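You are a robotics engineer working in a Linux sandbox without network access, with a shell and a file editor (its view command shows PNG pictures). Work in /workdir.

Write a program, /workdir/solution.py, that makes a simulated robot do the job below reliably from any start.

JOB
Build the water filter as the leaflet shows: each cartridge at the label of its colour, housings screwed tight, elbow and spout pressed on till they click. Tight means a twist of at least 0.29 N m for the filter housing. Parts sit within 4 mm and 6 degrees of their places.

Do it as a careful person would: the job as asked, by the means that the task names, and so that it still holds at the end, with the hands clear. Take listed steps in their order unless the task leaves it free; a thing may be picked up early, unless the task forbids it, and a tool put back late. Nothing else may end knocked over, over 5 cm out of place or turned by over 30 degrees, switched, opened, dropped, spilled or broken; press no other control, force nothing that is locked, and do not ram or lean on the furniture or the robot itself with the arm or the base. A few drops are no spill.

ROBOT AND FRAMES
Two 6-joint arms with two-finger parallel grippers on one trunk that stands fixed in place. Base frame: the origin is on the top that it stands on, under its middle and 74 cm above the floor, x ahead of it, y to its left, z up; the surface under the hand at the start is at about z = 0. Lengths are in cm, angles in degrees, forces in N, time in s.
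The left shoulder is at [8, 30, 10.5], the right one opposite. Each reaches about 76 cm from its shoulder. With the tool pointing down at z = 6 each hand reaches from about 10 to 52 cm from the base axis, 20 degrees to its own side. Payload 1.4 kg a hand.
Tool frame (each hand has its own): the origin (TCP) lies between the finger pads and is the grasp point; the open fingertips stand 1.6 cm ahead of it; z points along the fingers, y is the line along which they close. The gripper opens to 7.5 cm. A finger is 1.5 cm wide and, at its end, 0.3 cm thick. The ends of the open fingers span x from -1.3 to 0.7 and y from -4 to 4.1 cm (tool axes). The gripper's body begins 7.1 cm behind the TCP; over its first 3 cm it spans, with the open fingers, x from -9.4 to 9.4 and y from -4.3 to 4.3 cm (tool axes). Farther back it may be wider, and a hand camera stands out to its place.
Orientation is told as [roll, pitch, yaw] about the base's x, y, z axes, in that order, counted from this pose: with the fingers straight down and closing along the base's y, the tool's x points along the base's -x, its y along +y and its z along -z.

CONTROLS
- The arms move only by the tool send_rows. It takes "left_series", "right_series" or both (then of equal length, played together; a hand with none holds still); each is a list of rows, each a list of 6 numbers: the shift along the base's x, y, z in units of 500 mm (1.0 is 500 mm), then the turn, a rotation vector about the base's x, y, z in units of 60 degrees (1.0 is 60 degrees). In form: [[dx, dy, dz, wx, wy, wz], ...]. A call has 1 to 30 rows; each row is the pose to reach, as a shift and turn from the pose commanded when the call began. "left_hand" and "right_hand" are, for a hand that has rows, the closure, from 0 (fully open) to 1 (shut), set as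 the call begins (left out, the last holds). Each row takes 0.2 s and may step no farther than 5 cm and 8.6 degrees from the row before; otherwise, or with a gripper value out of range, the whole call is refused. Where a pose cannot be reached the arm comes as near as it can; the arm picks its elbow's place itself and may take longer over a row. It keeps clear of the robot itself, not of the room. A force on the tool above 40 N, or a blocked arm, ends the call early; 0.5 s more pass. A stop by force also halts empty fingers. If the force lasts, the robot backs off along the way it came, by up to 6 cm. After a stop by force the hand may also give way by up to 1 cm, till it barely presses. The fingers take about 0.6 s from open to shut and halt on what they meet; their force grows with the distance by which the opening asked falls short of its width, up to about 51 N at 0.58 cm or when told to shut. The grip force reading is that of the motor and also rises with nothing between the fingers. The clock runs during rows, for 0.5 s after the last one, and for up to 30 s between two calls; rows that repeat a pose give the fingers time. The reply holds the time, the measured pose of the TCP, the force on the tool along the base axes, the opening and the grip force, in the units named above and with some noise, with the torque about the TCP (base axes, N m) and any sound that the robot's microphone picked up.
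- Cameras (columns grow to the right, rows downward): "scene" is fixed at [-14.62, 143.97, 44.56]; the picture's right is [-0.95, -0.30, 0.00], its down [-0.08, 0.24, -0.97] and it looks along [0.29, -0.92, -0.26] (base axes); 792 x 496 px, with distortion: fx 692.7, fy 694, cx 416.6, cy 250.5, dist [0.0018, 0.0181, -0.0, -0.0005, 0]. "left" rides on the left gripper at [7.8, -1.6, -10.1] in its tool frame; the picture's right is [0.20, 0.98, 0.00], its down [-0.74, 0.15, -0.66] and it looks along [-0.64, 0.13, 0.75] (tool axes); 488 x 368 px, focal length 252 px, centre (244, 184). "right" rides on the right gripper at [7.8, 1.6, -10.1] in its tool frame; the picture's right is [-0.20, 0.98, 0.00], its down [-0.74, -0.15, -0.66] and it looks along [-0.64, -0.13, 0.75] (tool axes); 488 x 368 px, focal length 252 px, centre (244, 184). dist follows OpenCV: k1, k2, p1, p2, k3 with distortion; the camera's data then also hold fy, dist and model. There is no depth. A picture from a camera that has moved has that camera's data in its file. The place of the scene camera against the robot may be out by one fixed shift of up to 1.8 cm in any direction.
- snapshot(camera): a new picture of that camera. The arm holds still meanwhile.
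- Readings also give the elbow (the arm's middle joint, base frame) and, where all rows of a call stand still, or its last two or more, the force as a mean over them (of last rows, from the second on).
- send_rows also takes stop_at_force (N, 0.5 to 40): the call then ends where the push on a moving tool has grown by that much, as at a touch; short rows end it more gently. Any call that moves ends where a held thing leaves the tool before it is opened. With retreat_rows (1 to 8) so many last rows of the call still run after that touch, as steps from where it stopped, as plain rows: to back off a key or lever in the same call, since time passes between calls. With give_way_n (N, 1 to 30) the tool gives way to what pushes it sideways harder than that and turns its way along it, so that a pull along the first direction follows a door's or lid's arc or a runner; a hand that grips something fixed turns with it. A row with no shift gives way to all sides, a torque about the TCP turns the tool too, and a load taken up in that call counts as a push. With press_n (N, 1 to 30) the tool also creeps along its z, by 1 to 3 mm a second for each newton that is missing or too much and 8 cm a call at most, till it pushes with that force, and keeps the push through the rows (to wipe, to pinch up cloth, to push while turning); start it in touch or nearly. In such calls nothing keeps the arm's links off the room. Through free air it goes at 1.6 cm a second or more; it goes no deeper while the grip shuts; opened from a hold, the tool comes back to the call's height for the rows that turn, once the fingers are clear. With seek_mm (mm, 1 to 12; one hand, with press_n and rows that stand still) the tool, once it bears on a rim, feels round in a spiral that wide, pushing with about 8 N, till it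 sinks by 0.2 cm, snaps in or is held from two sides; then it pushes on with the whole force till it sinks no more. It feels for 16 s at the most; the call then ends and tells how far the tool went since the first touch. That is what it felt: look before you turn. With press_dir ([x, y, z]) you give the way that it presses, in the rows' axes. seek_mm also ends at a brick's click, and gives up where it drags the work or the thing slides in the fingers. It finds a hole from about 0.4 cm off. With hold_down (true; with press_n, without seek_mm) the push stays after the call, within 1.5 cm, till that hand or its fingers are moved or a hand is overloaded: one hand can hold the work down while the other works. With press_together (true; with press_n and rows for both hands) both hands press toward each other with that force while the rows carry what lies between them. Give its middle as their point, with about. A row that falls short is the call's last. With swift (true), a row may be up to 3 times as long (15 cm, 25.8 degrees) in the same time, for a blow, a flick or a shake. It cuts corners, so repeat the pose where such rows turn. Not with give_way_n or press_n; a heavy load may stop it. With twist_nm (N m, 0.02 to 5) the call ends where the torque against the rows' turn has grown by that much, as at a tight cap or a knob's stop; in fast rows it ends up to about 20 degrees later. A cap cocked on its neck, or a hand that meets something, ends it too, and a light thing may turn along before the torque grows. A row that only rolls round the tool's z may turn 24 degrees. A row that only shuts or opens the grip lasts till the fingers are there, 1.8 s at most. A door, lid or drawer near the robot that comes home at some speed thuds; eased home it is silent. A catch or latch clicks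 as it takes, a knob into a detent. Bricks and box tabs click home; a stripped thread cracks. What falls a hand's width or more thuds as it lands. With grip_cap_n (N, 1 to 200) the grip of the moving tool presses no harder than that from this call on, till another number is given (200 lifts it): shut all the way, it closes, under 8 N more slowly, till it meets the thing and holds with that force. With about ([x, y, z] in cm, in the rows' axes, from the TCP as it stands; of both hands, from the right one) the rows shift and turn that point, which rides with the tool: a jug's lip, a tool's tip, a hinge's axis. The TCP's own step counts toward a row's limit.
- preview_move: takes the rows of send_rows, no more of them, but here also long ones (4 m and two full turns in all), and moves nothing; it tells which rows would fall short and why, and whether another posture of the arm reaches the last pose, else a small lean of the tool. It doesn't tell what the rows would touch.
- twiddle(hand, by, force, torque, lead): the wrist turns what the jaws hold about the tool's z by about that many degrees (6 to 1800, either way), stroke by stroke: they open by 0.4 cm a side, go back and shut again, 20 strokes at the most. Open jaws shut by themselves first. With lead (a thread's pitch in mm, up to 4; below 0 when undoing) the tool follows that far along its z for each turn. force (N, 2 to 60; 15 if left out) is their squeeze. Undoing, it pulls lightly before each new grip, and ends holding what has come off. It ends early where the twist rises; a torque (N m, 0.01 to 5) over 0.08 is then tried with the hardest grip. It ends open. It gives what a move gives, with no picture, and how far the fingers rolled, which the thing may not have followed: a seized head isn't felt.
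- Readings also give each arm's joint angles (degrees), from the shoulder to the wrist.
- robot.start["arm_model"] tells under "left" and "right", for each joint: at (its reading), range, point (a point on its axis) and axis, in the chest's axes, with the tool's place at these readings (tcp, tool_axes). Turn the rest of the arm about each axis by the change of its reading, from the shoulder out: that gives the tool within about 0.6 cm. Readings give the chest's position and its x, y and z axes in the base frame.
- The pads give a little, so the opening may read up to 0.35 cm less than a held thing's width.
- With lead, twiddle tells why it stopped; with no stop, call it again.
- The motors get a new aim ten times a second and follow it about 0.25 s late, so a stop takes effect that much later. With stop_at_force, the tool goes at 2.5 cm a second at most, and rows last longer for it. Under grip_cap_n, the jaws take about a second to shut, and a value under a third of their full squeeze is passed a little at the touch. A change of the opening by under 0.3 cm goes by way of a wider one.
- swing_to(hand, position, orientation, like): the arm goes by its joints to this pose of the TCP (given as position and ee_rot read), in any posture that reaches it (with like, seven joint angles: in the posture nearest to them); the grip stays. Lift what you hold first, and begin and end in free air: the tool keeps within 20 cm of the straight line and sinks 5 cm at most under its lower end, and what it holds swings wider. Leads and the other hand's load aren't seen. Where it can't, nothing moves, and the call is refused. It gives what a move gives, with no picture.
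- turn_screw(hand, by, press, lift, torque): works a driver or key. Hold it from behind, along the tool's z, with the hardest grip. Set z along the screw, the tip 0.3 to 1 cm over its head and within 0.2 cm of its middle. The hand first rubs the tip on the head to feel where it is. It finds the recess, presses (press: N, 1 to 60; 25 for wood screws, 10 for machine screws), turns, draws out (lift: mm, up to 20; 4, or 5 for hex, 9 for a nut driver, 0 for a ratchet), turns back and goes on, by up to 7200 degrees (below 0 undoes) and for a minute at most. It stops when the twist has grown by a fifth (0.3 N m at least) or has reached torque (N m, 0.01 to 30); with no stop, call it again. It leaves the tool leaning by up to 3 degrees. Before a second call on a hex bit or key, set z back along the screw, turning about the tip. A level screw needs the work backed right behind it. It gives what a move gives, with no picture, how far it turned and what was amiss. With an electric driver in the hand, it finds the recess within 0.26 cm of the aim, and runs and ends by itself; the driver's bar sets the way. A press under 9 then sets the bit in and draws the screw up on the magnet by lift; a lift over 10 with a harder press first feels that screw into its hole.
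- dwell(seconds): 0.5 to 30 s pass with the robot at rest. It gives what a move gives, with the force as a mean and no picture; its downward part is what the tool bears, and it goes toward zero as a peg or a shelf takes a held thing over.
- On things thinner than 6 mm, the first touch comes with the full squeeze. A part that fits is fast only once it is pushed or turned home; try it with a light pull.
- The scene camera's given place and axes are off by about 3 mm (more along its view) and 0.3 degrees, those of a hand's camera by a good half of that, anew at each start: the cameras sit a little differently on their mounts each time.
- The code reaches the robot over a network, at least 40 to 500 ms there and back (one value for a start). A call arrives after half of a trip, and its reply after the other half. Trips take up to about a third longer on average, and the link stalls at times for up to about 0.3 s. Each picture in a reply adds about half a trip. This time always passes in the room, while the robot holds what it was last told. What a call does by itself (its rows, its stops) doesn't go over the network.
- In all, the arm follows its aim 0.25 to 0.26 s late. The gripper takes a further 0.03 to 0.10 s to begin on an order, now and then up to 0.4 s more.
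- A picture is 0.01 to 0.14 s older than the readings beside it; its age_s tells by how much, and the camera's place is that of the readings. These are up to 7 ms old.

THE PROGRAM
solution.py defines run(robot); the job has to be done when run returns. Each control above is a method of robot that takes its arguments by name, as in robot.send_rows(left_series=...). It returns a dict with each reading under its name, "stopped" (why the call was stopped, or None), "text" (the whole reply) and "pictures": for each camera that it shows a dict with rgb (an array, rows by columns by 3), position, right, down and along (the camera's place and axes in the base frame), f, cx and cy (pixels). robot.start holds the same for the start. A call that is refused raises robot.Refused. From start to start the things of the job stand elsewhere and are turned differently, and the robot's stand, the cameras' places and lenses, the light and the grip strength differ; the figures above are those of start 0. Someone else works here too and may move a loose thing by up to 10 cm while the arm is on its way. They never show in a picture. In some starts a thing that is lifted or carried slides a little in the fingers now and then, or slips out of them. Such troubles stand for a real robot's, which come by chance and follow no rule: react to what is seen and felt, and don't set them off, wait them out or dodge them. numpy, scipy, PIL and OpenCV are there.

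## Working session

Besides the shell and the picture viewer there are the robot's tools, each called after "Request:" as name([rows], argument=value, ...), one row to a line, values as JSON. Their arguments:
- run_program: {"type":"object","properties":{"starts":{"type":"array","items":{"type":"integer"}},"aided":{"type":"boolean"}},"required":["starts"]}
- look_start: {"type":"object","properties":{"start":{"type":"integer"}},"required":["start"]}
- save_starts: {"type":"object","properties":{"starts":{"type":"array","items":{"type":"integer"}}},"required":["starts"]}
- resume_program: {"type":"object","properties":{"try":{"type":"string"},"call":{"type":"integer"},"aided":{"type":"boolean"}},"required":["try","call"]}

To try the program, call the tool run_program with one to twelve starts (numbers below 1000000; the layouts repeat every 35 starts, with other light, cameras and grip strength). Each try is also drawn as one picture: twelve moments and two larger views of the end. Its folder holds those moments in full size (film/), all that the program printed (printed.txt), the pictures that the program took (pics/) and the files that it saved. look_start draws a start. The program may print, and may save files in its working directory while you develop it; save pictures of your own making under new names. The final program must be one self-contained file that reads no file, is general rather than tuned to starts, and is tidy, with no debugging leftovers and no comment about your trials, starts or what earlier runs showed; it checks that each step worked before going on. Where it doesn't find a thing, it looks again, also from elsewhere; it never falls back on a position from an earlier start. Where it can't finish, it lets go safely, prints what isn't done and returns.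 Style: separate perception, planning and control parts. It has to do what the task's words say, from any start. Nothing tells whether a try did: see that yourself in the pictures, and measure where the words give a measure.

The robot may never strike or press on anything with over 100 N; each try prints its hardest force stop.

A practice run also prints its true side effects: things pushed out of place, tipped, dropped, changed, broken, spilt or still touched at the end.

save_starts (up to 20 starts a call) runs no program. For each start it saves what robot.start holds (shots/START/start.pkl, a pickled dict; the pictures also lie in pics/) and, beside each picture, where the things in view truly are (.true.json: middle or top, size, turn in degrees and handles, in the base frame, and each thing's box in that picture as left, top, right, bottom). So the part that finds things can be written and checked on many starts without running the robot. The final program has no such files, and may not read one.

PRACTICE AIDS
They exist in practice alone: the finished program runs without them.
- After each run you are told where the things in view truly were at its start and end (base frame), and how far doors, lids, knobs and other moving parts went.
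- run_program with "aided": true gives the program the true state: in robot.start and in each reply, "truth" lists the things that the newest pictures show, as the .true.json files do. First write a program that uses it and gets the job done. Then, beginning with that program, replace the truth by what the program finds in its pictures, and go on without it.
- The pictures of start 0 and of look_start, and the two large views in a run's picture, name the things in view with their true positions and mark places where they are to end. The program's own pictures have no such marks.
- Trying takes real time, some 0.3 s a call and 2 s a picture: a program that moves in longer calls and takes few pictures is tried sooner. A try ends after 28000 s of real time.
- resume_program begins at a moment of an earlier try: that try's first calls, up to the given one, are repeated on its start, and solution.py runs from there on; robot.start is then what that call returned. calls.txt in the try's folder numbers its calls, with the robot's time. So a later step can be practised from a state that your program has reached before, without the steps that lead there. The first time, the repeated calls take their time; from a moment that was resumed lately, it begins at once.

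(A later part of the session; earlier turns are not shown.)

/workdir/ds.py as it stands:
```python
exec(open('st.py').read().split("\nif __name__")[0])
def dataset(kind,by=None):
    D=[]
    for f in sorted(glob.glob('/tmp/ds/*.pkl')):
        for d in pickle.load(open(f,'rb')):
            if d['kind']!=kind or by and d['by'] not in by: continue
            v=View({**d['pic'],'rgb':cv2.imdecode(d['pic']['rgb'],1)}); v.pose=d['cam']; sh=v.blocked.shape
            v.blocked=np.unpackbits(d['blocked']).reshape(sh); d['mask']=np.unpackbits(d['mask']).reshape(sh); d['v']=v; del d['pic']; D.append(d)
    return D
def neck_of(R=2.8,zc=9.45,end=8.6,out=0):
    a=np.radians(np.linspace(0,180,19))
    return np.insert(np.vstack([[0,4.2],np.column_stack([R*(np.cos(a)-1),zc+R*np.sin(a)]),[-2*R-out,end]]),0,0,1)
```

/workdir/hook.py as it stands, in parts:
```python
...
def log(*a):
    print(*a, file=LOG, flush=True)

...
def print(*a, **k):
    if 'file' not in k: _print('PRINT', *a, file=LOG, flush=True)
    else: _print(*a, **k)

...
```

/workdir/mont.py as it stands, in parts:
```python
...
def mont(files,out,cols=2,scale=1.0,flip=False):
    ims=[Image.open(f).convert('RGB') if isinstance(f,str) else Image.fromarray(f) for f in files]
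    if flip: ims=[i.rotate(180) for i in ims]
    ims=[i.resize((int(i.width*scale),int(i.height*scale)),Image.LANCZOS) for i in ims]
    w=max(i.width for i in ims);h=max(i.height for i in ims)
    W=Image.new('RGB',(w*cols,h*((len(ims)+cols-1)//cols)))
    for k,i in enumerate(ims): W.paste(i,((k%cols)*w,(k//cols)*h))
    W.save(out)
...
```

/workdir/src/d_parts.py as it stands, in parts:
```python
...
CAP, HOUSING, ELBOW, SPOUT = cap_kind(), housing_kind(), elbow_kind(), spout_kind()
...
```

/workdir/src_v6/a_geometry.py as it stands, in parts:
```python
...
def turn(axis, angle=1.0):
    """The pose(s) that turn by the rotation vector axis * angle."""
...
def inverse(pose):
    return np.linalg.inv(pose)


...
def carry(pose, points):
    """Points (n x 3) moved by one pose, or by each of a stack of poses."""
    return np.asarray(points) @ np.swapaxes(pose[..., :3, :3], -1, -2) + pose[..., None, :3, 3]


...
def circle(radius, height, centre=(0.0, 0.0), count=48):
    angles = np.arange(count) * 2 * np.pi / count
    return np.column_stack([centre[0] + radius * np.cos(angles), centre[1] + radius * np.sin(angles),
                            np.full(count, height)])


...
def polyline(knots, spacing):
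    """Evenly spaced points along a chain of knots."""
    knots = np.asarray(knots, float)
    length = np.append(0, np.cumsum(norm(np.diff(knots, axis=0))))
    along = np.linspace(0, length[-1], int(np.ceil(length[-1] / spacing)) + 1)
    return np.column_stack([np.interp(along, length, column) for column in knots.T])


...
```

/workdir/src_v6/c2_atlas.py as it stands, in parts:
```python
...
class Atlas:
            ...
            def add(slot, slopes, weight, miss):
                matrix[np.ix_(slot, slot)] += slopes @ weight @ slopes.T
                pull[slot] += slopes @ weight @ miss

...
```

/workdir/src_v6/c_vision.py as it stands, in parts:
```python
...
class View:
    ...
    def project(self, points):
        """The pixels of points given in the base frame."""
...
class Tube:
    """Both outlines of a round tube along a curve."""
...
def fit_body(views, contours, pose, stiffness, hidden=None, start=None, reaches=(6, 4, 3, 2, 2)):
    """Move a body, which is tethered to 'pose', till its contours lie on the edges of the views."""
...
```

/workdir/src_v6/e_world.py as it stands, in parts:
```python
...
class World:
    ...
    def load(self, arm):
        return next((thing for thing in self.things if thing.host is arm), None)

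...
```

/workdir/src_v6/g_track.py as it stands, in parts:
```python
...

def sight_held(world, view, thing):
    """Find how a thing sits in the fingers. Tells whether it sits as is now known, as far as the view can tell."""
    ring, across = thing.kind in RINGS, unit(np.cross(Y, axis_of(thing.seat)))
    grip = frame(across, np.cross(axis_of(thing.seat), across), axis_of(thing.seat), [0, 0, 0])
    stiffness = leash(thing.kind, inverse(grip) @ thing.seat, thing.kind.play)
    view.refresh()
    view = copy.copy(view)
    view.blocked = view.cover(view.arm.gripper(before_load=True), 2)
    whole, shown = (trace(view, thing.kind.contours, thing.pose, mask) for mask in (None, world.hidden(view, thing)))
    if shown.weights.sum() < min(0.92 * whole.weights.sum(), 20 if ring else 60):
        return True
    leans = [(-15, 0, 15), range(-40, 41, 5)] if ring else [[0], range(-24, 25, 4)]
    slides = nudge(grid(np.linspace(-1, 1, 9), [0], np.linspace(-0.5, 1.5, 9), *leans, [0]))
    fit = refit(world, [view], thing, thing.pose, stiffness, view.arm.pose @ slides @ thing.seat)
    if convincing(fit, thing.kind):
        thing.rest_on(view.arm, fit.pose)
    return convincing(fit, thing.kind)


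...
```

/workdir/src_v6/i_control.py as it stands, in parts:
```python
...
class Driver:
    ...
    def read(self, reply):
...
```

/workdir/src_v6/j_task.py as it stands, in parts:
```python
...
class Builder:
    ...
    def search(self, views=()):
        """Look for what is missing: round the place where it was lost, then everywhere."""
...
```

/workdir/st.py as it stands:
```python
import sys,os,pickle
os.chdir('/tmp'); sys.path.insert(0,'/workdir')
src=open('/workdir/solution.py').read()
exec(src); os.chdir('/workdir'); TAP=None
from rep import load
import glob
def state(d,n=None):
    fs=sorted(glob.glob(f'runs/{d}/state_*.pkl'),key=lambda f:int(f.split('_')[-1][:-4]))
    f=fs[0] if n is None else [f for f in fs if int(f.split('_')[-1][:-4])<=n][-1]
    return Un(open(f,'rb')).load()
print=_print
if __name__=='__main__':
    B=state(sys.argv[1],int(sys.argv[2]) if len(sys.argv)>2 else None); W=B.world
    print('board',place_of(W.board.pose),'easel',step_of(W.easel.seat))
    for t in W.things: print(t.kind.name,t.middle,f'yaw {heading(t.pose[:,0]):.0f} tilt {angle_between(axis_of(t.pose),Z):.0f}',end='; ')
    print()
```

```bash
cd /workdir; grep -h "PRINT\|Error" runs/023_start*/log.txt | cut -c1-150 | sort -s -k3,3
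```

```text
PRINT TRIAL 0 cam [ 2. 12. 15.] lean -0.5 ? G? ? G? ? G? L?
PRINT TRIAL 0 cam [ 2.  8. 20.] lean 0.0 ? G? ? G? ? G? L?
PRINT TRIAL 0 cam [  2. -11.  17.] lean 0.34 ? G? ? G? ? G? L?
PRINT TRIAL 0 cam [  2. -10.  19.] lean 0.17 ? G? ? G? ? G? L?
PRINT TRIAL 0 cam [ 2.  8. 20.] lean 0.0 ? G? ? G? ? G? L?
PRINT TRIAL 0 cam [-1. -2. 23.] lean -0.5 ? G? ? G? ? G? L?
PRINT TRIAL 0 cam [  2. -11.  17.] lean 0.34 ? G? ? G? ? G? L?
PRINT TRIAL 0 cam [ 1. 12. 13.] lean -0.64 ? G? ? G? ? G? L?
PRINT TRIAL 0 cam [ 1. 11. 17.] lean -0.34 ? G? ? G? ? G? L?
PRINT TRIAL 0 cam [  2. -10.  19.] lean 0.17 ? G? ? G? ? G? L?
PRINT TRIAL 1 cam [  2. -10.  19.] lean 0.17 ? G? ? G? ? G? L?
PRINT TRIAL 1 cam [ 2.  8. 20.] lean 0.0 ? G? ? G? ? G? L?
PRINT TRIAL 1 cam [ 2. 11. 17.] lean -0.34 ? G? ? G? ? G? L?
PRINT TRIAL 1 cam [ 2. 12. 15.] lean -0.5 ? G? ? G? ? G? L?
PRINT TRIAL 1 cam [  2. -11.  17.] lean 0.34 5/0 G5/1 5/0 G5/1 5/0 G5/1 L5/1
PRINT TRIAL 1 cam [ 1.  9. 19.] lean -0.17 ? G? ? G? ? G? L?
PRINT TRIAL 1 cam [ 1.  9. 19.] lean -0.17 ? G? ? G? ? G? L?
PRINT TRIAL 1 cam [ 1.  8. 20.] lean 0.0 -6/0 G-0/1 -0/0 G-0/0 -0/0 G1/0 L1/0
PRINT TRIAL 2 cam [  2. -10.  19.] lean 0.17 ? G? ? G? L?
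PRINT TRIAL 2 cam [  2. -12.  15.] lean 0.5 ? G? ? G? L?
PRINT TRIAL 2 cam [ 2.  8. 20.] lean 0.0 ? G? ? G? L?
PRINT TRIAL 2 cam [  2. -10.  19.] lean 0.17 ? G? ? G? L?
PRINT TRIAL 2 cam [ 1.  9. 19.] lean -0.17 ? G? ? G? L?
PRINT TRIAL 2 cam [ 1.  8. 20.] lean 0.0 ? G? ? G? L?
PRINT TRIAL 2 cam [ 1.  9. 19.] lean -0.17 ? G? ? G? L?
PRINT TRIAL 2 cam [ 1. 11. 17.] lean -0.34 ? G? ? G? L?
PRINT Not done: seal at station 1, seal at station 2, seal at station 3, washer at station 1, washer at station 2, washer at station 3, cream cartridg
PRINT Not done: seal at station 1, seal at station 2, seal at station 3, washer at station 1, washer at station 2, washer at station 3, cream cartridg
```

```bash
cd /workdir && cat > a1.py <<'E'
import re,cv2,numpy as np; from mont import mont; from rep import load
ims=[]
for d in ('023_start9','023_start73'):
    R=load('runs/'+d); sn=[]
    for l in open(f'runs/{d}/log.txt'):
        m=re.match(r'#(\d+) snap',l)
        if m: sn.append(int(m[1]))
        if l.startswith('MOVE'): sn=[]
        if 'TRIAL' in l and re.search(r'cam \[ *\S+ +-1',l):
            print(d,sn,l[6:45])
            for c in (sn[2],sn[-4]):
                im=cv2.imdecode(list(R[d and c][2]['pictures'].values())[0]['rgb'],1)[::-1,::-1][130:368,190:310]
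                im=cv2.resize(im,None,fx=1.6,fy=1.6,interpolation=cv2.INTER_CUBIC); cv2.putText(im,l[12]+' '+l.split('lean')[1][:5],(4,20),0,.6,(255,0,0),2); ims.append(im)
mont(ims,'v/a.png',10)
E
python a1.py
```

```text
023_start9 [71, 73, 76, 79, 81, 84, 86, 89, 91, 92, 94, 98] TRIAL 1 cam [  2. -11.  17.] lean 0.34 
023_start9 [129, 131, 134, 137, 139, 142, 144, 147, 149, 150, 152, 156] TRIAL 0 cam [  2. -11.  17.] lean 0.34 
023_start9 [384, 386, 389, 392, 394, 397, 399, 402, 404, 405, 407, 411] TRIAL 0 cam [  2. -10.  19.] lean 0.17 
023_start73 [71, 73, 76, 79, 81, 84, 86, 89, 91, 92, 94, 98] TRIAL 1 cam [  2. -10.  19.] lean 0.17 
023_start73 [100, 102, 105, 109, 111, 115, 117, 118, 120, 124] TRIAL 2 cam [  2. -10.  19.] lean 0.17 
023_start73 [186, 188, 191, 195, 197, 201, 203, 204, 206, 210] TRIAL 2 cam [  2. -12.  15.] lean 0.5 ?
023_start73 [212, 214, 217, 220, 222, 225, 227, 230, 232, 233, 235, 239] TRIAL 0 cam [  2. -11.  17.] lean 0.34 
023_start73 [298, 300, 303, 306, 308, 311, 313, 316, 318, 319, 321, 325] TRIAL 0 cam [  2. -10.  19.] lean 0.17 
023_start73 [358, 360, 363, 367, 369, 373, 375, 376, 378, 382] TRIAL 2 cam [  2. -10.  19.] lean 0.17 
```

View /workdir/v/a.png

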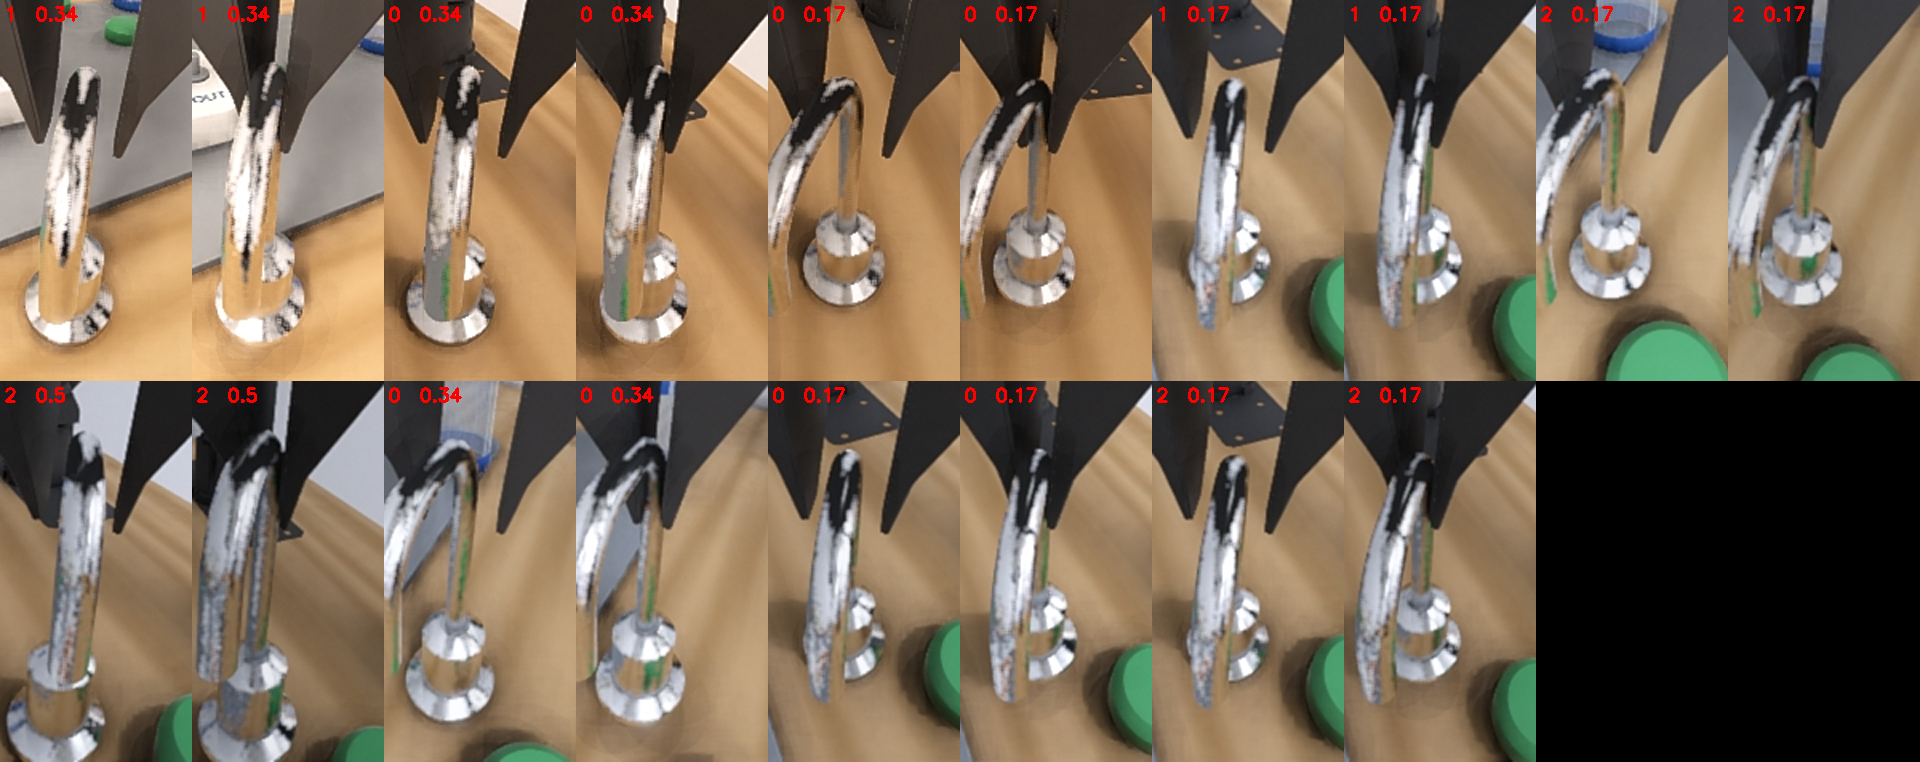

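```bash
cd /workdir && cat > a1.py <<'E'
exec(open('ds.py').read()); from mont import mont
D=dataset('spout',['sight_held']); 
C=[Tube(polyline(neck_of(zc=9.45,end=8.7),.25),.37)]+SPOUT.contours[1:]
Ys=np.arange(-10,10.1,.5); ims=[]; seen=set()
for d in D:
    cam=carry(inverse(d['fit']),[d['v'].eye])[0]
    if d['run'] in seen or d['run'] not in ('022_start12','020_start37','020_start69','019_start5','021_start73','020_start66','019_start13','020_start55') or abs(cam[0])>4: continue
    if d['run'] in('020_start37','019_start5') and cam[1]<5: continue
    seen.add(d['run'])
    F=[fit_body([d['v']],C,d['fit']@turn(Z,y),np.diag(np.array([.05,.3,.2,3,.5,.1])**-2.),[d['mask']],reaches=(4,3,2)) for y in Ys]
    f=max(F,key=lambda f:f.count); v,t=f.traces[0]; px=v.project(carry(f.pose,t.points)); K=3.4
    im=cv2.resize(v.rgb.clip(0,255).astype(np.uint8),None,fx=K,fy=K,interpolation=cv2.INTER_CUBIC)
    for u in px: cv2.circle(im,tuple(np.round((u+.5)*K-.5).astype(int)),1,(255,0,0),-1)
    c=int(px[:,0].mean()*K); im=im[:int(245*K),c-200:c+200][::-1,::-1].copy(); cv2.putText(im,f"{d['run']} {Ys[F.index(f) if 0 else int(np.argmax([g.count for g in F]))]}",(4,20),0,.6,(255,0,0),2); ims.append(im)
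mont(ims,'v/a.png',4)
E
python a1.py
```

```text
(no output)
```

View /workdir/v/a.png

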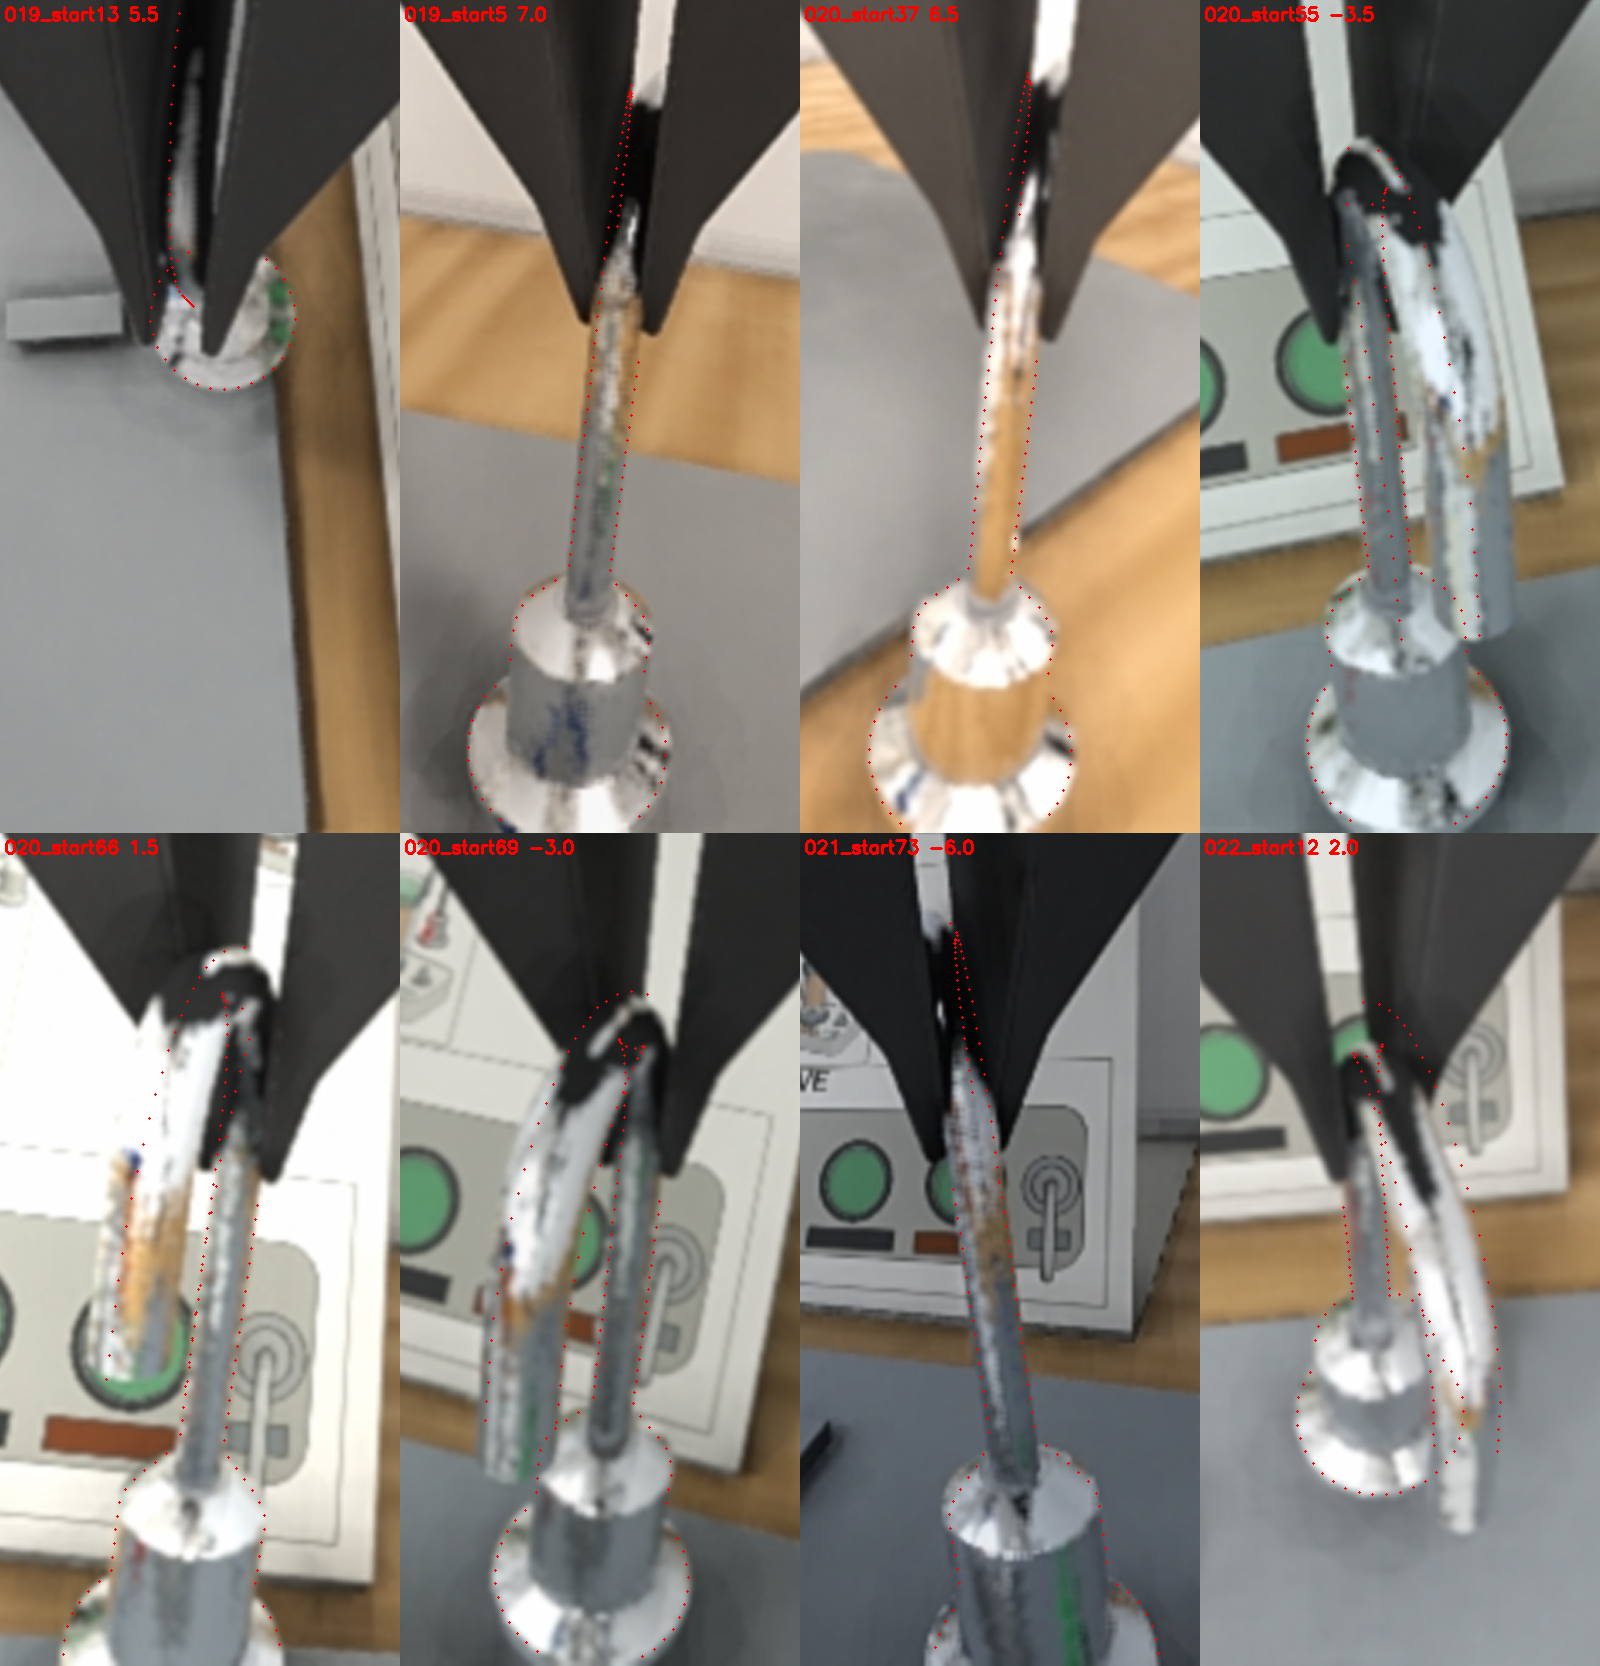

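```bash
cd /workdir; ls; wc -l src/*.py; cat build.py
```

```text
a1.py
base0.py
build.py
cal5.pkl
cp.py
crop.py
cz.py
dev.py
ds.py
dump.py
dump2.py
e.py
e1.py
e2.py
e3.py
e4.py
elv.pkl
elv.py
elw.py
elx.py
ep.py
ep2.py
epi
ev.py
ev2.py
exp1.py
exp2.py
exp3.py
exp4.py
exp5.py
exp_prev.py
explib.py
fa.py
fing.py
fr.py
gather.py
geo.py
gripmask.pkl
hfit.py
hook.py
hs.py
inject.py
inject2.py
kin.py
lag.pkl
lg
ll
manposes.pkl
mont.py
par
pics
pk.py
pv.py
pv2.py
pv3.py
q.py
q2.py
q3.py
rep.py
replay.py
runs
seed.py
shape_man.py
shape_parts.py
shapefit.py
shots
slides.py
solution.py
spoutviews.pkl
src
src_v1
src_v2
src_v3
src_v4
src_v5
src_v6
st.py
start0
sub.py
summ
sv.py
t1.py
t10.py
t11.py
t12.py
t13.py
t14.py
t15.py
t2.py
t3.py
t4.py
t5.py
t6.py
t7.py
t8.py
t9.py
tdet.py
tfall.py
tl.py
tp
tplan.py
tq.py
tr.py
truthlib.py
ts.py
v
views_elbow.pkl
views_spout.pkl
vw.py
yw.py
   205 src/a_geometry.py
   195 src/b_arm.py
    86 src/c2_atlas.py
   310 src/c_vision.py
   182 src/d_parts.py
   178 src/e_world.py
    73 src/f_detect.py
   261 src/g2_find.py
   185 src/g_track.py
   488 src/h_plan.py
   164 src/i_control.py
   385 src/j_task.py
  2712 total
import sys,re,glob
names=[f for f in sorted(glob.glob('src/*.py'),key=lambda f:f.replace('c_vision','c1').replace('g_track','g1'))]
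mods=[f[4:-3] for f in names]
out=[]
for f in names+sys.argv[1:]:
    s=open(f).read()
    s=''.join(l for l in s.splitlines(True) if not any(l.startswith(f'from {m} import') for m in mods))
    out.append(s.strip('\n'))
open('solution.py','w').write('\n\n\n'.join(out)+'\n')
compile(open('solution.py').read(),'solution.py','exec')
```

```bash
cd /workdir; cat src/j_task.py
```

```text
from i_control import *
# ======================================================================================
# The job
# ======================================================================================

SQUEEZE = {SEAL: 5, WASHER: 15, CAP: 20, HOUSING: 200, ELBOW: 200, SPOUT: 200, **dict.fromkeys(CARTRIDGES, 30)}
TWIST = 0.55  # N m as read: the 0.29 that count as tight, the joints' friction and a margin
MOST_SETBACKS, MOST_CATCHES = 25, 36


class Builder:
    def __init__(self, robot):
        chest, models = np.array(robot.start["chest position"]), robot.start["arm_model"]
        self.arms = [Arm(side, chest + [*models[side]["point"][0][:2], models[side]["point"][1][2]]) for side in SIDES]
        self.world = World(self.arms)
        self.planner = Planner(self.world)
        self.driver = Driver(robot, self.arms)
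        self.parked_views = []
        self.move = None

    def build(self):
        """Work through the leaflet. After a setback, put things straight and go on from how they then stand."""
        world, setbacks = self.world, 0
        self.begin()
        for _ in range(8 * len(world.steps)):
            if not world.open_steps():
                break
            try:
                self.free_hands()
                self.advance(world.open_steps())
            except Setback as setback:
                setbacks += 1
                if self.move:
                    self.planner.shun(self.move)
                print(f"Trying again: {setback}.")
                if setbacks > MOST_SETBACKS:
                    raise

    def advance(self, steps):
        world = self.world
        if world.lost_at is not None or {MANIFOLD, *(step.kind for step in steps)} & set(world.missing()):
            self.search()
            if steps != world.open_steps():
                return
        if any(step.part for step in steps):
            self.screw(next(step for step in steps if step.part))
            return
        self.move = world.manifold and self.planner.next_move(steps)
        if not self.move:
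            self.search()
            raise Setback(f"no way is found to mount the {steps[0].kind.name}")
        view = self.pick(self.move)
        if self.move.step:
            self.mount(self.move, view)
        else:
            self.put_down(self.move, self.move.target)

    # ---- Getting about ----

    def go(self, arm, joints, opening=None):
        way = self.planner.route(arm, joints, max(arm.opening, opening or 0))
        self.driver.travel(arm, way, opening, 0.8 if self.world.load(arm) else 1.0)

    def park(self, but=None):
        for arm in self.arms:
            if arm is not but and joint_distance(arm.joints, PARKED) > 5:
                self.go(arm, PARKED)

    def draw_back(self, arm, distance):
        """Back out along the fingers, as far as the arm can."""
        way = arm.reach(arm.pose @ shift(-Z * np.linspace(0.1, distance, 10)[:, None]))
        self.driver.travel(arm, arm.within(way[:max(1, leading(arm.slack(way) > -6))], 1.2), pace=0.5)

    def grips(self, arm, kind, grasp):
        return max(grasp.width * kind.squeezed - 0.7, 0.3) < arm.opening < grasp.width + 0.6

    def free_hands(self):
        """Put back what a hand still holds, and get an empty hand clear of what it has reached for."""
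        move = self.move
        if not move:
            return
        arm, thing = move.arm, move.thing
        if thing.host is arm and self.grips(arm, thing.kind, move.grasp) and not self.driver.load_slipped():
            move.returns += 1
            if move.returns < 3:
                self.put_down(move, move.source)
                return
            if move.returns == 3:
                self.driver.press(arm, shift(-Z * thing.pose[2, 3]) @ arm.pose, 8)
        if thing.host is arm:
            self.world.lose(thing)
        self.move = None
        self.driver.stay(arm, move.grasp.opening)
        self.draw_back(arm, move.grasp.standoff)

    def finish(self):
        """Leave the hands empty and clear, and tell what isn't done."""
        for action in 4 * [self.free_hands] + [self.park]:
            try:
                action()
            except Setback as setback:
                print(f"While getting clear: {setback}.")
        undone = [f"{step.kind.name} at {step.place}" for step in self.world.steps if not step.done]
        print(f"Not done: {', '.join(undone)}." if undone else "The filter is built.")

    # ---- Looking ----

    def view(self, arm=None):
        return self.world.view(self.driver.picture(arm.side if arm else "scene"), arm)

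    def nearest_arms(self, point):
        return sorted(self.arms, key=lambda arm: norm(arm.base - point))

    def tour(self, arms, count, focus=None, earlier=()):
        views, blinkers = [], [view for view in self.parked_views if view.arm in arms]
        for arm, stops in self.planner.lookouts(blinkers, count, focus, earlier).items():
            self.park(but=arm)
            for joints in stops:
                self.go(arm, joints, 0.3)
                views.append(self.view(arm))
        return views

    def begin(self):
        """Find the board, the arms' errors and all things."""
        world = self.world
        world.board = find_board(self.view())
        for arm in self.arms:
            calibrate_mount(View(self.driver.picture(arm.side), arm))
            self.go(arm, PARKED)
            self.driver.stay(arm, 0.3)
        for arm in (None, None, *self.arms):
            world.board = world.board or find_board(self.view(arm))
        if not world.board:
            raise Setback("the drying board isn't seen")
        self.parked_views = [self.view(arm) for arm in self.arms]
        views = self.tour(self.arms, 7)
        calibrate_on_board(world, views)
        world.casts = colour_casts(world, views)
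        take_stock(world, views)
        self.search(views)
        world.as_laid_out = False

    def search(self, views=()):
        """Look for what is missing: round the place where it was lost, then everywhere."""
        world, focus, views = self.world, self.world.lost_at, list(views)
        rounds = [(self.arms, 4, None), (self.arms, 4, None)]
        if focus is not None:
            near, far = self.nearest_arms(focus)
            rounds = [([near], 3, focus), ([far], 3, focus)] + rounds
        for arms, count, centre in rounds:
            if views and not world.missing():
                break
            if world.glimpsed_at is not None:
                views += self.tour([self.nearest_arms(world.glimpsed_at)[0]], 2, world.glimpsed_at)
                take_stock(world, views)
            if not views or world.missing():
                views += self.tour(arms, count, centre, views)
                take_stock(world, views)
        world.uncharted, world.lost_at, world.glimpsed_at = [], None, None

    # ---- Taking and putting ----

    def pick(self, move):
        """Take a thing and lift it. Gives the view of it in the fingers."""
        thing, arm, grasp, driver = move.thing, move.arm, move.grasp, self.driver
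        hold = inverse(thing.pose) @ move.source
        self.park(but=arm)
        self.go(arm, self.planner.lead_in(arm, move.source @ grasp.pose, grasp), grasp.opening)
        for backs in ([grasp.standoff - 0.7], [0.7, 0.0]):
            if not sight(self.world, self.view(arm), thing):
                self.world.lose(thing)
                raise Setback(f"the {thing.kind.name} isn't where it was")
            if norm(place_of(thing.pose @ hold - move.source)) > 1.5:
                raise Setback(f"the {thing.kind.name} has moved")
            for back in backs:
                tolerance = 0.12 + 0.25 * back
                if driver.settle(arm, thing.pose @ hold @ grasp.pose @ shift(-Z * back), tolerance) > tolerance + 0.5:
                    raise Setback(f"the hand doesn't get to the {thing.kind.name}")
        move.source = thing.pose @ hold
        driver.grip(arm, SQUEEZE[thing.kind])
        self.check_grip(move)
        seat = inverse(arm.pose) @ move.source
        if grasp.flat:
            seat = swing(seat[:3, 0], grasp.pose[0, :3]) @ seat
        thing.host, thing.seat = arm, shift(-Y * place_of(seat @ grasp.pose)) @ seat
        lift = max(move.step.entry + 1 - self.off_seat(move)[2], 0.5) if self.over_seat(move) else LIFT
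        driver.glide(arm, shift(Z * lift) @ arm.pose, pace=0.3)
        return self.look_at_load(move)

    def off_seat(self, move):
        """Where a part is, counted from its seat."""
        return place_of(inverse(self.world.manifold.pose @ move.step.seat) @ move.thing.pose)

    def over_seat(self, move):
        return move.step is not None and norm(self.off_seat(move)[:2]) < 3

    def check_grip(self, move):
        if not self.grips(move.arm, move.thing.kind, move.grasp):
            raise Setback(f"the {move.thing.kind.name} isn't in the fingers")

    def look_at_load(self, move):
        self.check_grip(move)
        view = self.view(move.arm)
        sight_held(self.world, view, move.thing)
        return view

    def let_go(self, move):
        """Open the fingers and back out. Gives the view of the thing that was left."""
        self.driver.stay(move.arm, move.grasp.opening)
        pose = move.thing.pose
        move.thing.rest_on(self.world.landmark(move.thing.kind, pose), pose)
        self.draw_back(move.arm, move.grasp.standoff)
        self.move = None
        return self.view(move.arm)

    def put_down(self, move, pose):
        thing, arm = move.thing, move.arm
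        self.go(arm, arm.within(arm.reach(shift(Z * LIFT) @ pose @ inverse(thing.seat))))
        self.look_at_load(move)
        self.driver.press(arm, shift(-Z * 0.1) @ pose @ inverse(thing.seat))
        if not sight(self.world, self.let_go(move), thing):
            self.world.lose(thing)

    def mount(self, move, view):
        """Bring the part in the fingers into its seat, let go, and see that it sits there."""
        thing, arm, step, world, driver = move.thing, move.arm, move.step, self.world, self.driver
        seat = inverse(world.manifold.pose) @ move.target
        seat[:3, 3] = place_of(step.seat)

        def tool_at(height, aside=(0, 0)):
            return world.manifold.pose @ shift([*aside, height]) @ seat @ inverse(thing.seat)

        def look():
            return sight_assembly(world, self.look_at_load(move))

        def hover():
            tools = [tool_at(step.entry + above) for above in HOVERS]
            return next((tool for tool in tools if arm.slack(arm.reach(tool)) > -1), tools[-1])

        def approach():
            for share in (0.32, 0.6):
                self.go(arm, self.planner.vantage(view, hover(), share))
                if look():
                    break
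            else:
                world.lost_at = world.manifold.middle
                raise Setback("the manifold isn't where it was")
            if norm(place_of(hover() - arm.pose)) > 2:
                self.go(arm, driver.line(arm, hover())[-1])
                look()

        def line_up():
            if not (thing.kind in RINGS and self.over_seat(move)):
                approach()
            for above in (0.9, 0.35):
                driver.settle(arm, tool_at(step.entry + above), 0.15, place_of(thing.seat))
                look()

        driver.sounds.clear()
        catches = []
        for tried in range(MOST_CATCHES):
            if tried % 9 == 0:
                line_up()
            sight_line = place_of(arm.pose @ arm.mount - thing.pose) @ world.manifold.pose[:3, :3]
            aside = next_aim(thing.kind, sight_line, catches)
            caught_at = self.slide_on(move, tool_at, aside)
            if caught_at is None:
                break
            catches.append((aside, caught_at - Z * step.entry))
        else:
            raise Setback(f"the {thing.kind.name} doesn't go on")
        inspect(world, self.let_go(move), thing, step)
        if not step.part:
            raise Setback(f"the {thing.kind.name} doesn't sit right")

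    def slide_on(self, move, tool_at, aside):
        """Lower the part till it is home. If it catches, lift it clear again and tell where it caught."""
        thing, arm, step, driver = move.thing, move.arm, move.step, self.driver
        ring = thing.kind in RINGS

        def press_to(level, limit=15):
            driver.press(arm, tool_at(level, aside), limit)
            self.check_grip(move)

        def height():
            return self.off_seat(move)[2]

        def stays_level():
            seen = sight_held(self.world, self.view(arm), thing)
            return seen and angle_between(axis_of(thing.pose), axis_of(self.world.manifold.pose)) < 10

        def sinks_to(level):
            """Friction may keep the arm short, so a part that isn't clearly caught gets a second push."""
            for aim, highest in ((level, np.inf), (level - 0.45, level + 0.72 + ring)):
                if level + 0.33 < height() < highest:
                    press_to(aim)
                    if ring and not stays_level():
                        return False
            return height() < level + 0.42

        def clicks():
            for depth in (0.8, 1.6, 2.6, 3.6, 4.6):
                if not driver.heard("snap", "click"):
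                    press_to(-depth, 25)
            step.clicked = driver.heard("snap", "click")
            driver.relax(arm)
            return step.clicked

        if any(aside):
            driver.settle(arm, tool_at(step.entry + 0.3, aside), 0.13, place_of(thing.seat), 2)
        press_to(step.entry - 0.3)
        caught_at = self.off_seat(move)
        if sinks_to(step.entry - 0.9) and sinks_to(1.2):
            driver.press(arm, tool_at(move.grasp.drop or -0.25, aside))
            if sinks_to(move.grasp.drop) if thing.kind.round else height() < 0.75 and clicks():
                return None
        caught_at[2] = height()
        driver.glide(arm, shift(Z * max(0.6, step.entry + 0.6 + 0.5 * ring - caught_at[2])) @ arm.pose, pace=0.3)
        self.look_at_load(move)
        return caught_at

    # ---- Screwing ----

    def screw(self, step):
        """Turn a housing that stands on its thread, stroke by stroke, till it is tight."""
        housing, driver = step.part, self.driver
        arm, grasp, first, last, door = self.planner.strokes(housing)
        wide, turned, alarm = grasp.width + 1.3, 0.0, 0.27

        def tool_at(angle):
            return housing.pose @ turn(Z, angle) @ grasp.pose

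        def angle_now():
            middle = (first + last) / 2
            return middle + heading((grasp.pose @ inverse(tool_at(middle)) @ arm.pose @ inverse(grasp.pose))[:, 0])

        def arc(angles):
            return arm.reach(housing.pose @ turn(Z, angles) @ inverse(housing.pose) @ arm.pose)

        def tightens():
            """Twist harder by steps. The last ones also press down, so that the manifold doesn't turn along."""
            for sinking in (0, 0, 0.3, 0.3, 0.3, 0.3, 0.3):
                driver.wind(arm, arm.reach(shift(-Z * sinking) @ arm.tool(arc([-1, -2, -2, -2]))))
                twist = driver.torque(arm) @ axis_of(housing.pose)
                if twist > TWIST:
                    break
            driver.relax(arm)
            return twist > TWIST

        self.park(but=arm)
        self.go(arm, arm.reach(tool_at(door) @ shift(-4 * Z)), wide)
        inspect(self.world, self.view(arm), housing, step)
        if not step.part:
            raise Setback("the housing doesn't stand on its thread")
        self.move = Move(housing, arm, grasp, housing.pose, housing.pose, 0.0)
        driver.glide(arm, tool_at(door))
        while not step.tight:
            if turned > 8 * 360:
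                raise Setback("the housing doesn't get tight")
            driver.travel(arm, arm.reach(tool_at(np.linspace(angle_now(), first, 20))))
            driver.settle(arm, tool_at(first), 0.25)
            driver.grip(arm, SQUEEZE[HOUSING])
            self.check_grip(self.move)
            share = np.linspace(0, 1, int((first - last) / (7 if turned < 600 else 4.5)) + 2)[1:]
            sinking = shift(-Z * (np.minimum(3 * share, 0.4) + share * THREAD_PITCH * (first - last) / 360)[:, None])
            if driver.wind(arm, arm.reach(sinking @ arm.tool(arc(share * (last - first)))), twist_nm=alarm):
                step.tight = tightens()
                alarm = min(alarm + 0.05, 0.4)
            turned += first - angle_now()
            housing.seat[2, 3] = max(TIGHT_FOOT, housing.seat[2, 3] - THREAD_PITCH * (first - angle_now()) / 360)
            driver.relax(arm, wide)
        driver.travel(arm, arm.reach(tool_at(np.linspace(angle_now(), door, 20))))
        self.draw_back(arm, 4)
        self.move = None
        if not sight_assembly(self.world, self.view(arm)):
            self.world.lost_at = self.world.manifold.middle


def run(robot):
    builder = Builder(robot)
    try:
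        builder.build()
    except Exception as trouble:
        print(f"Giving up: {trouble}.")
    builder.finish()
```

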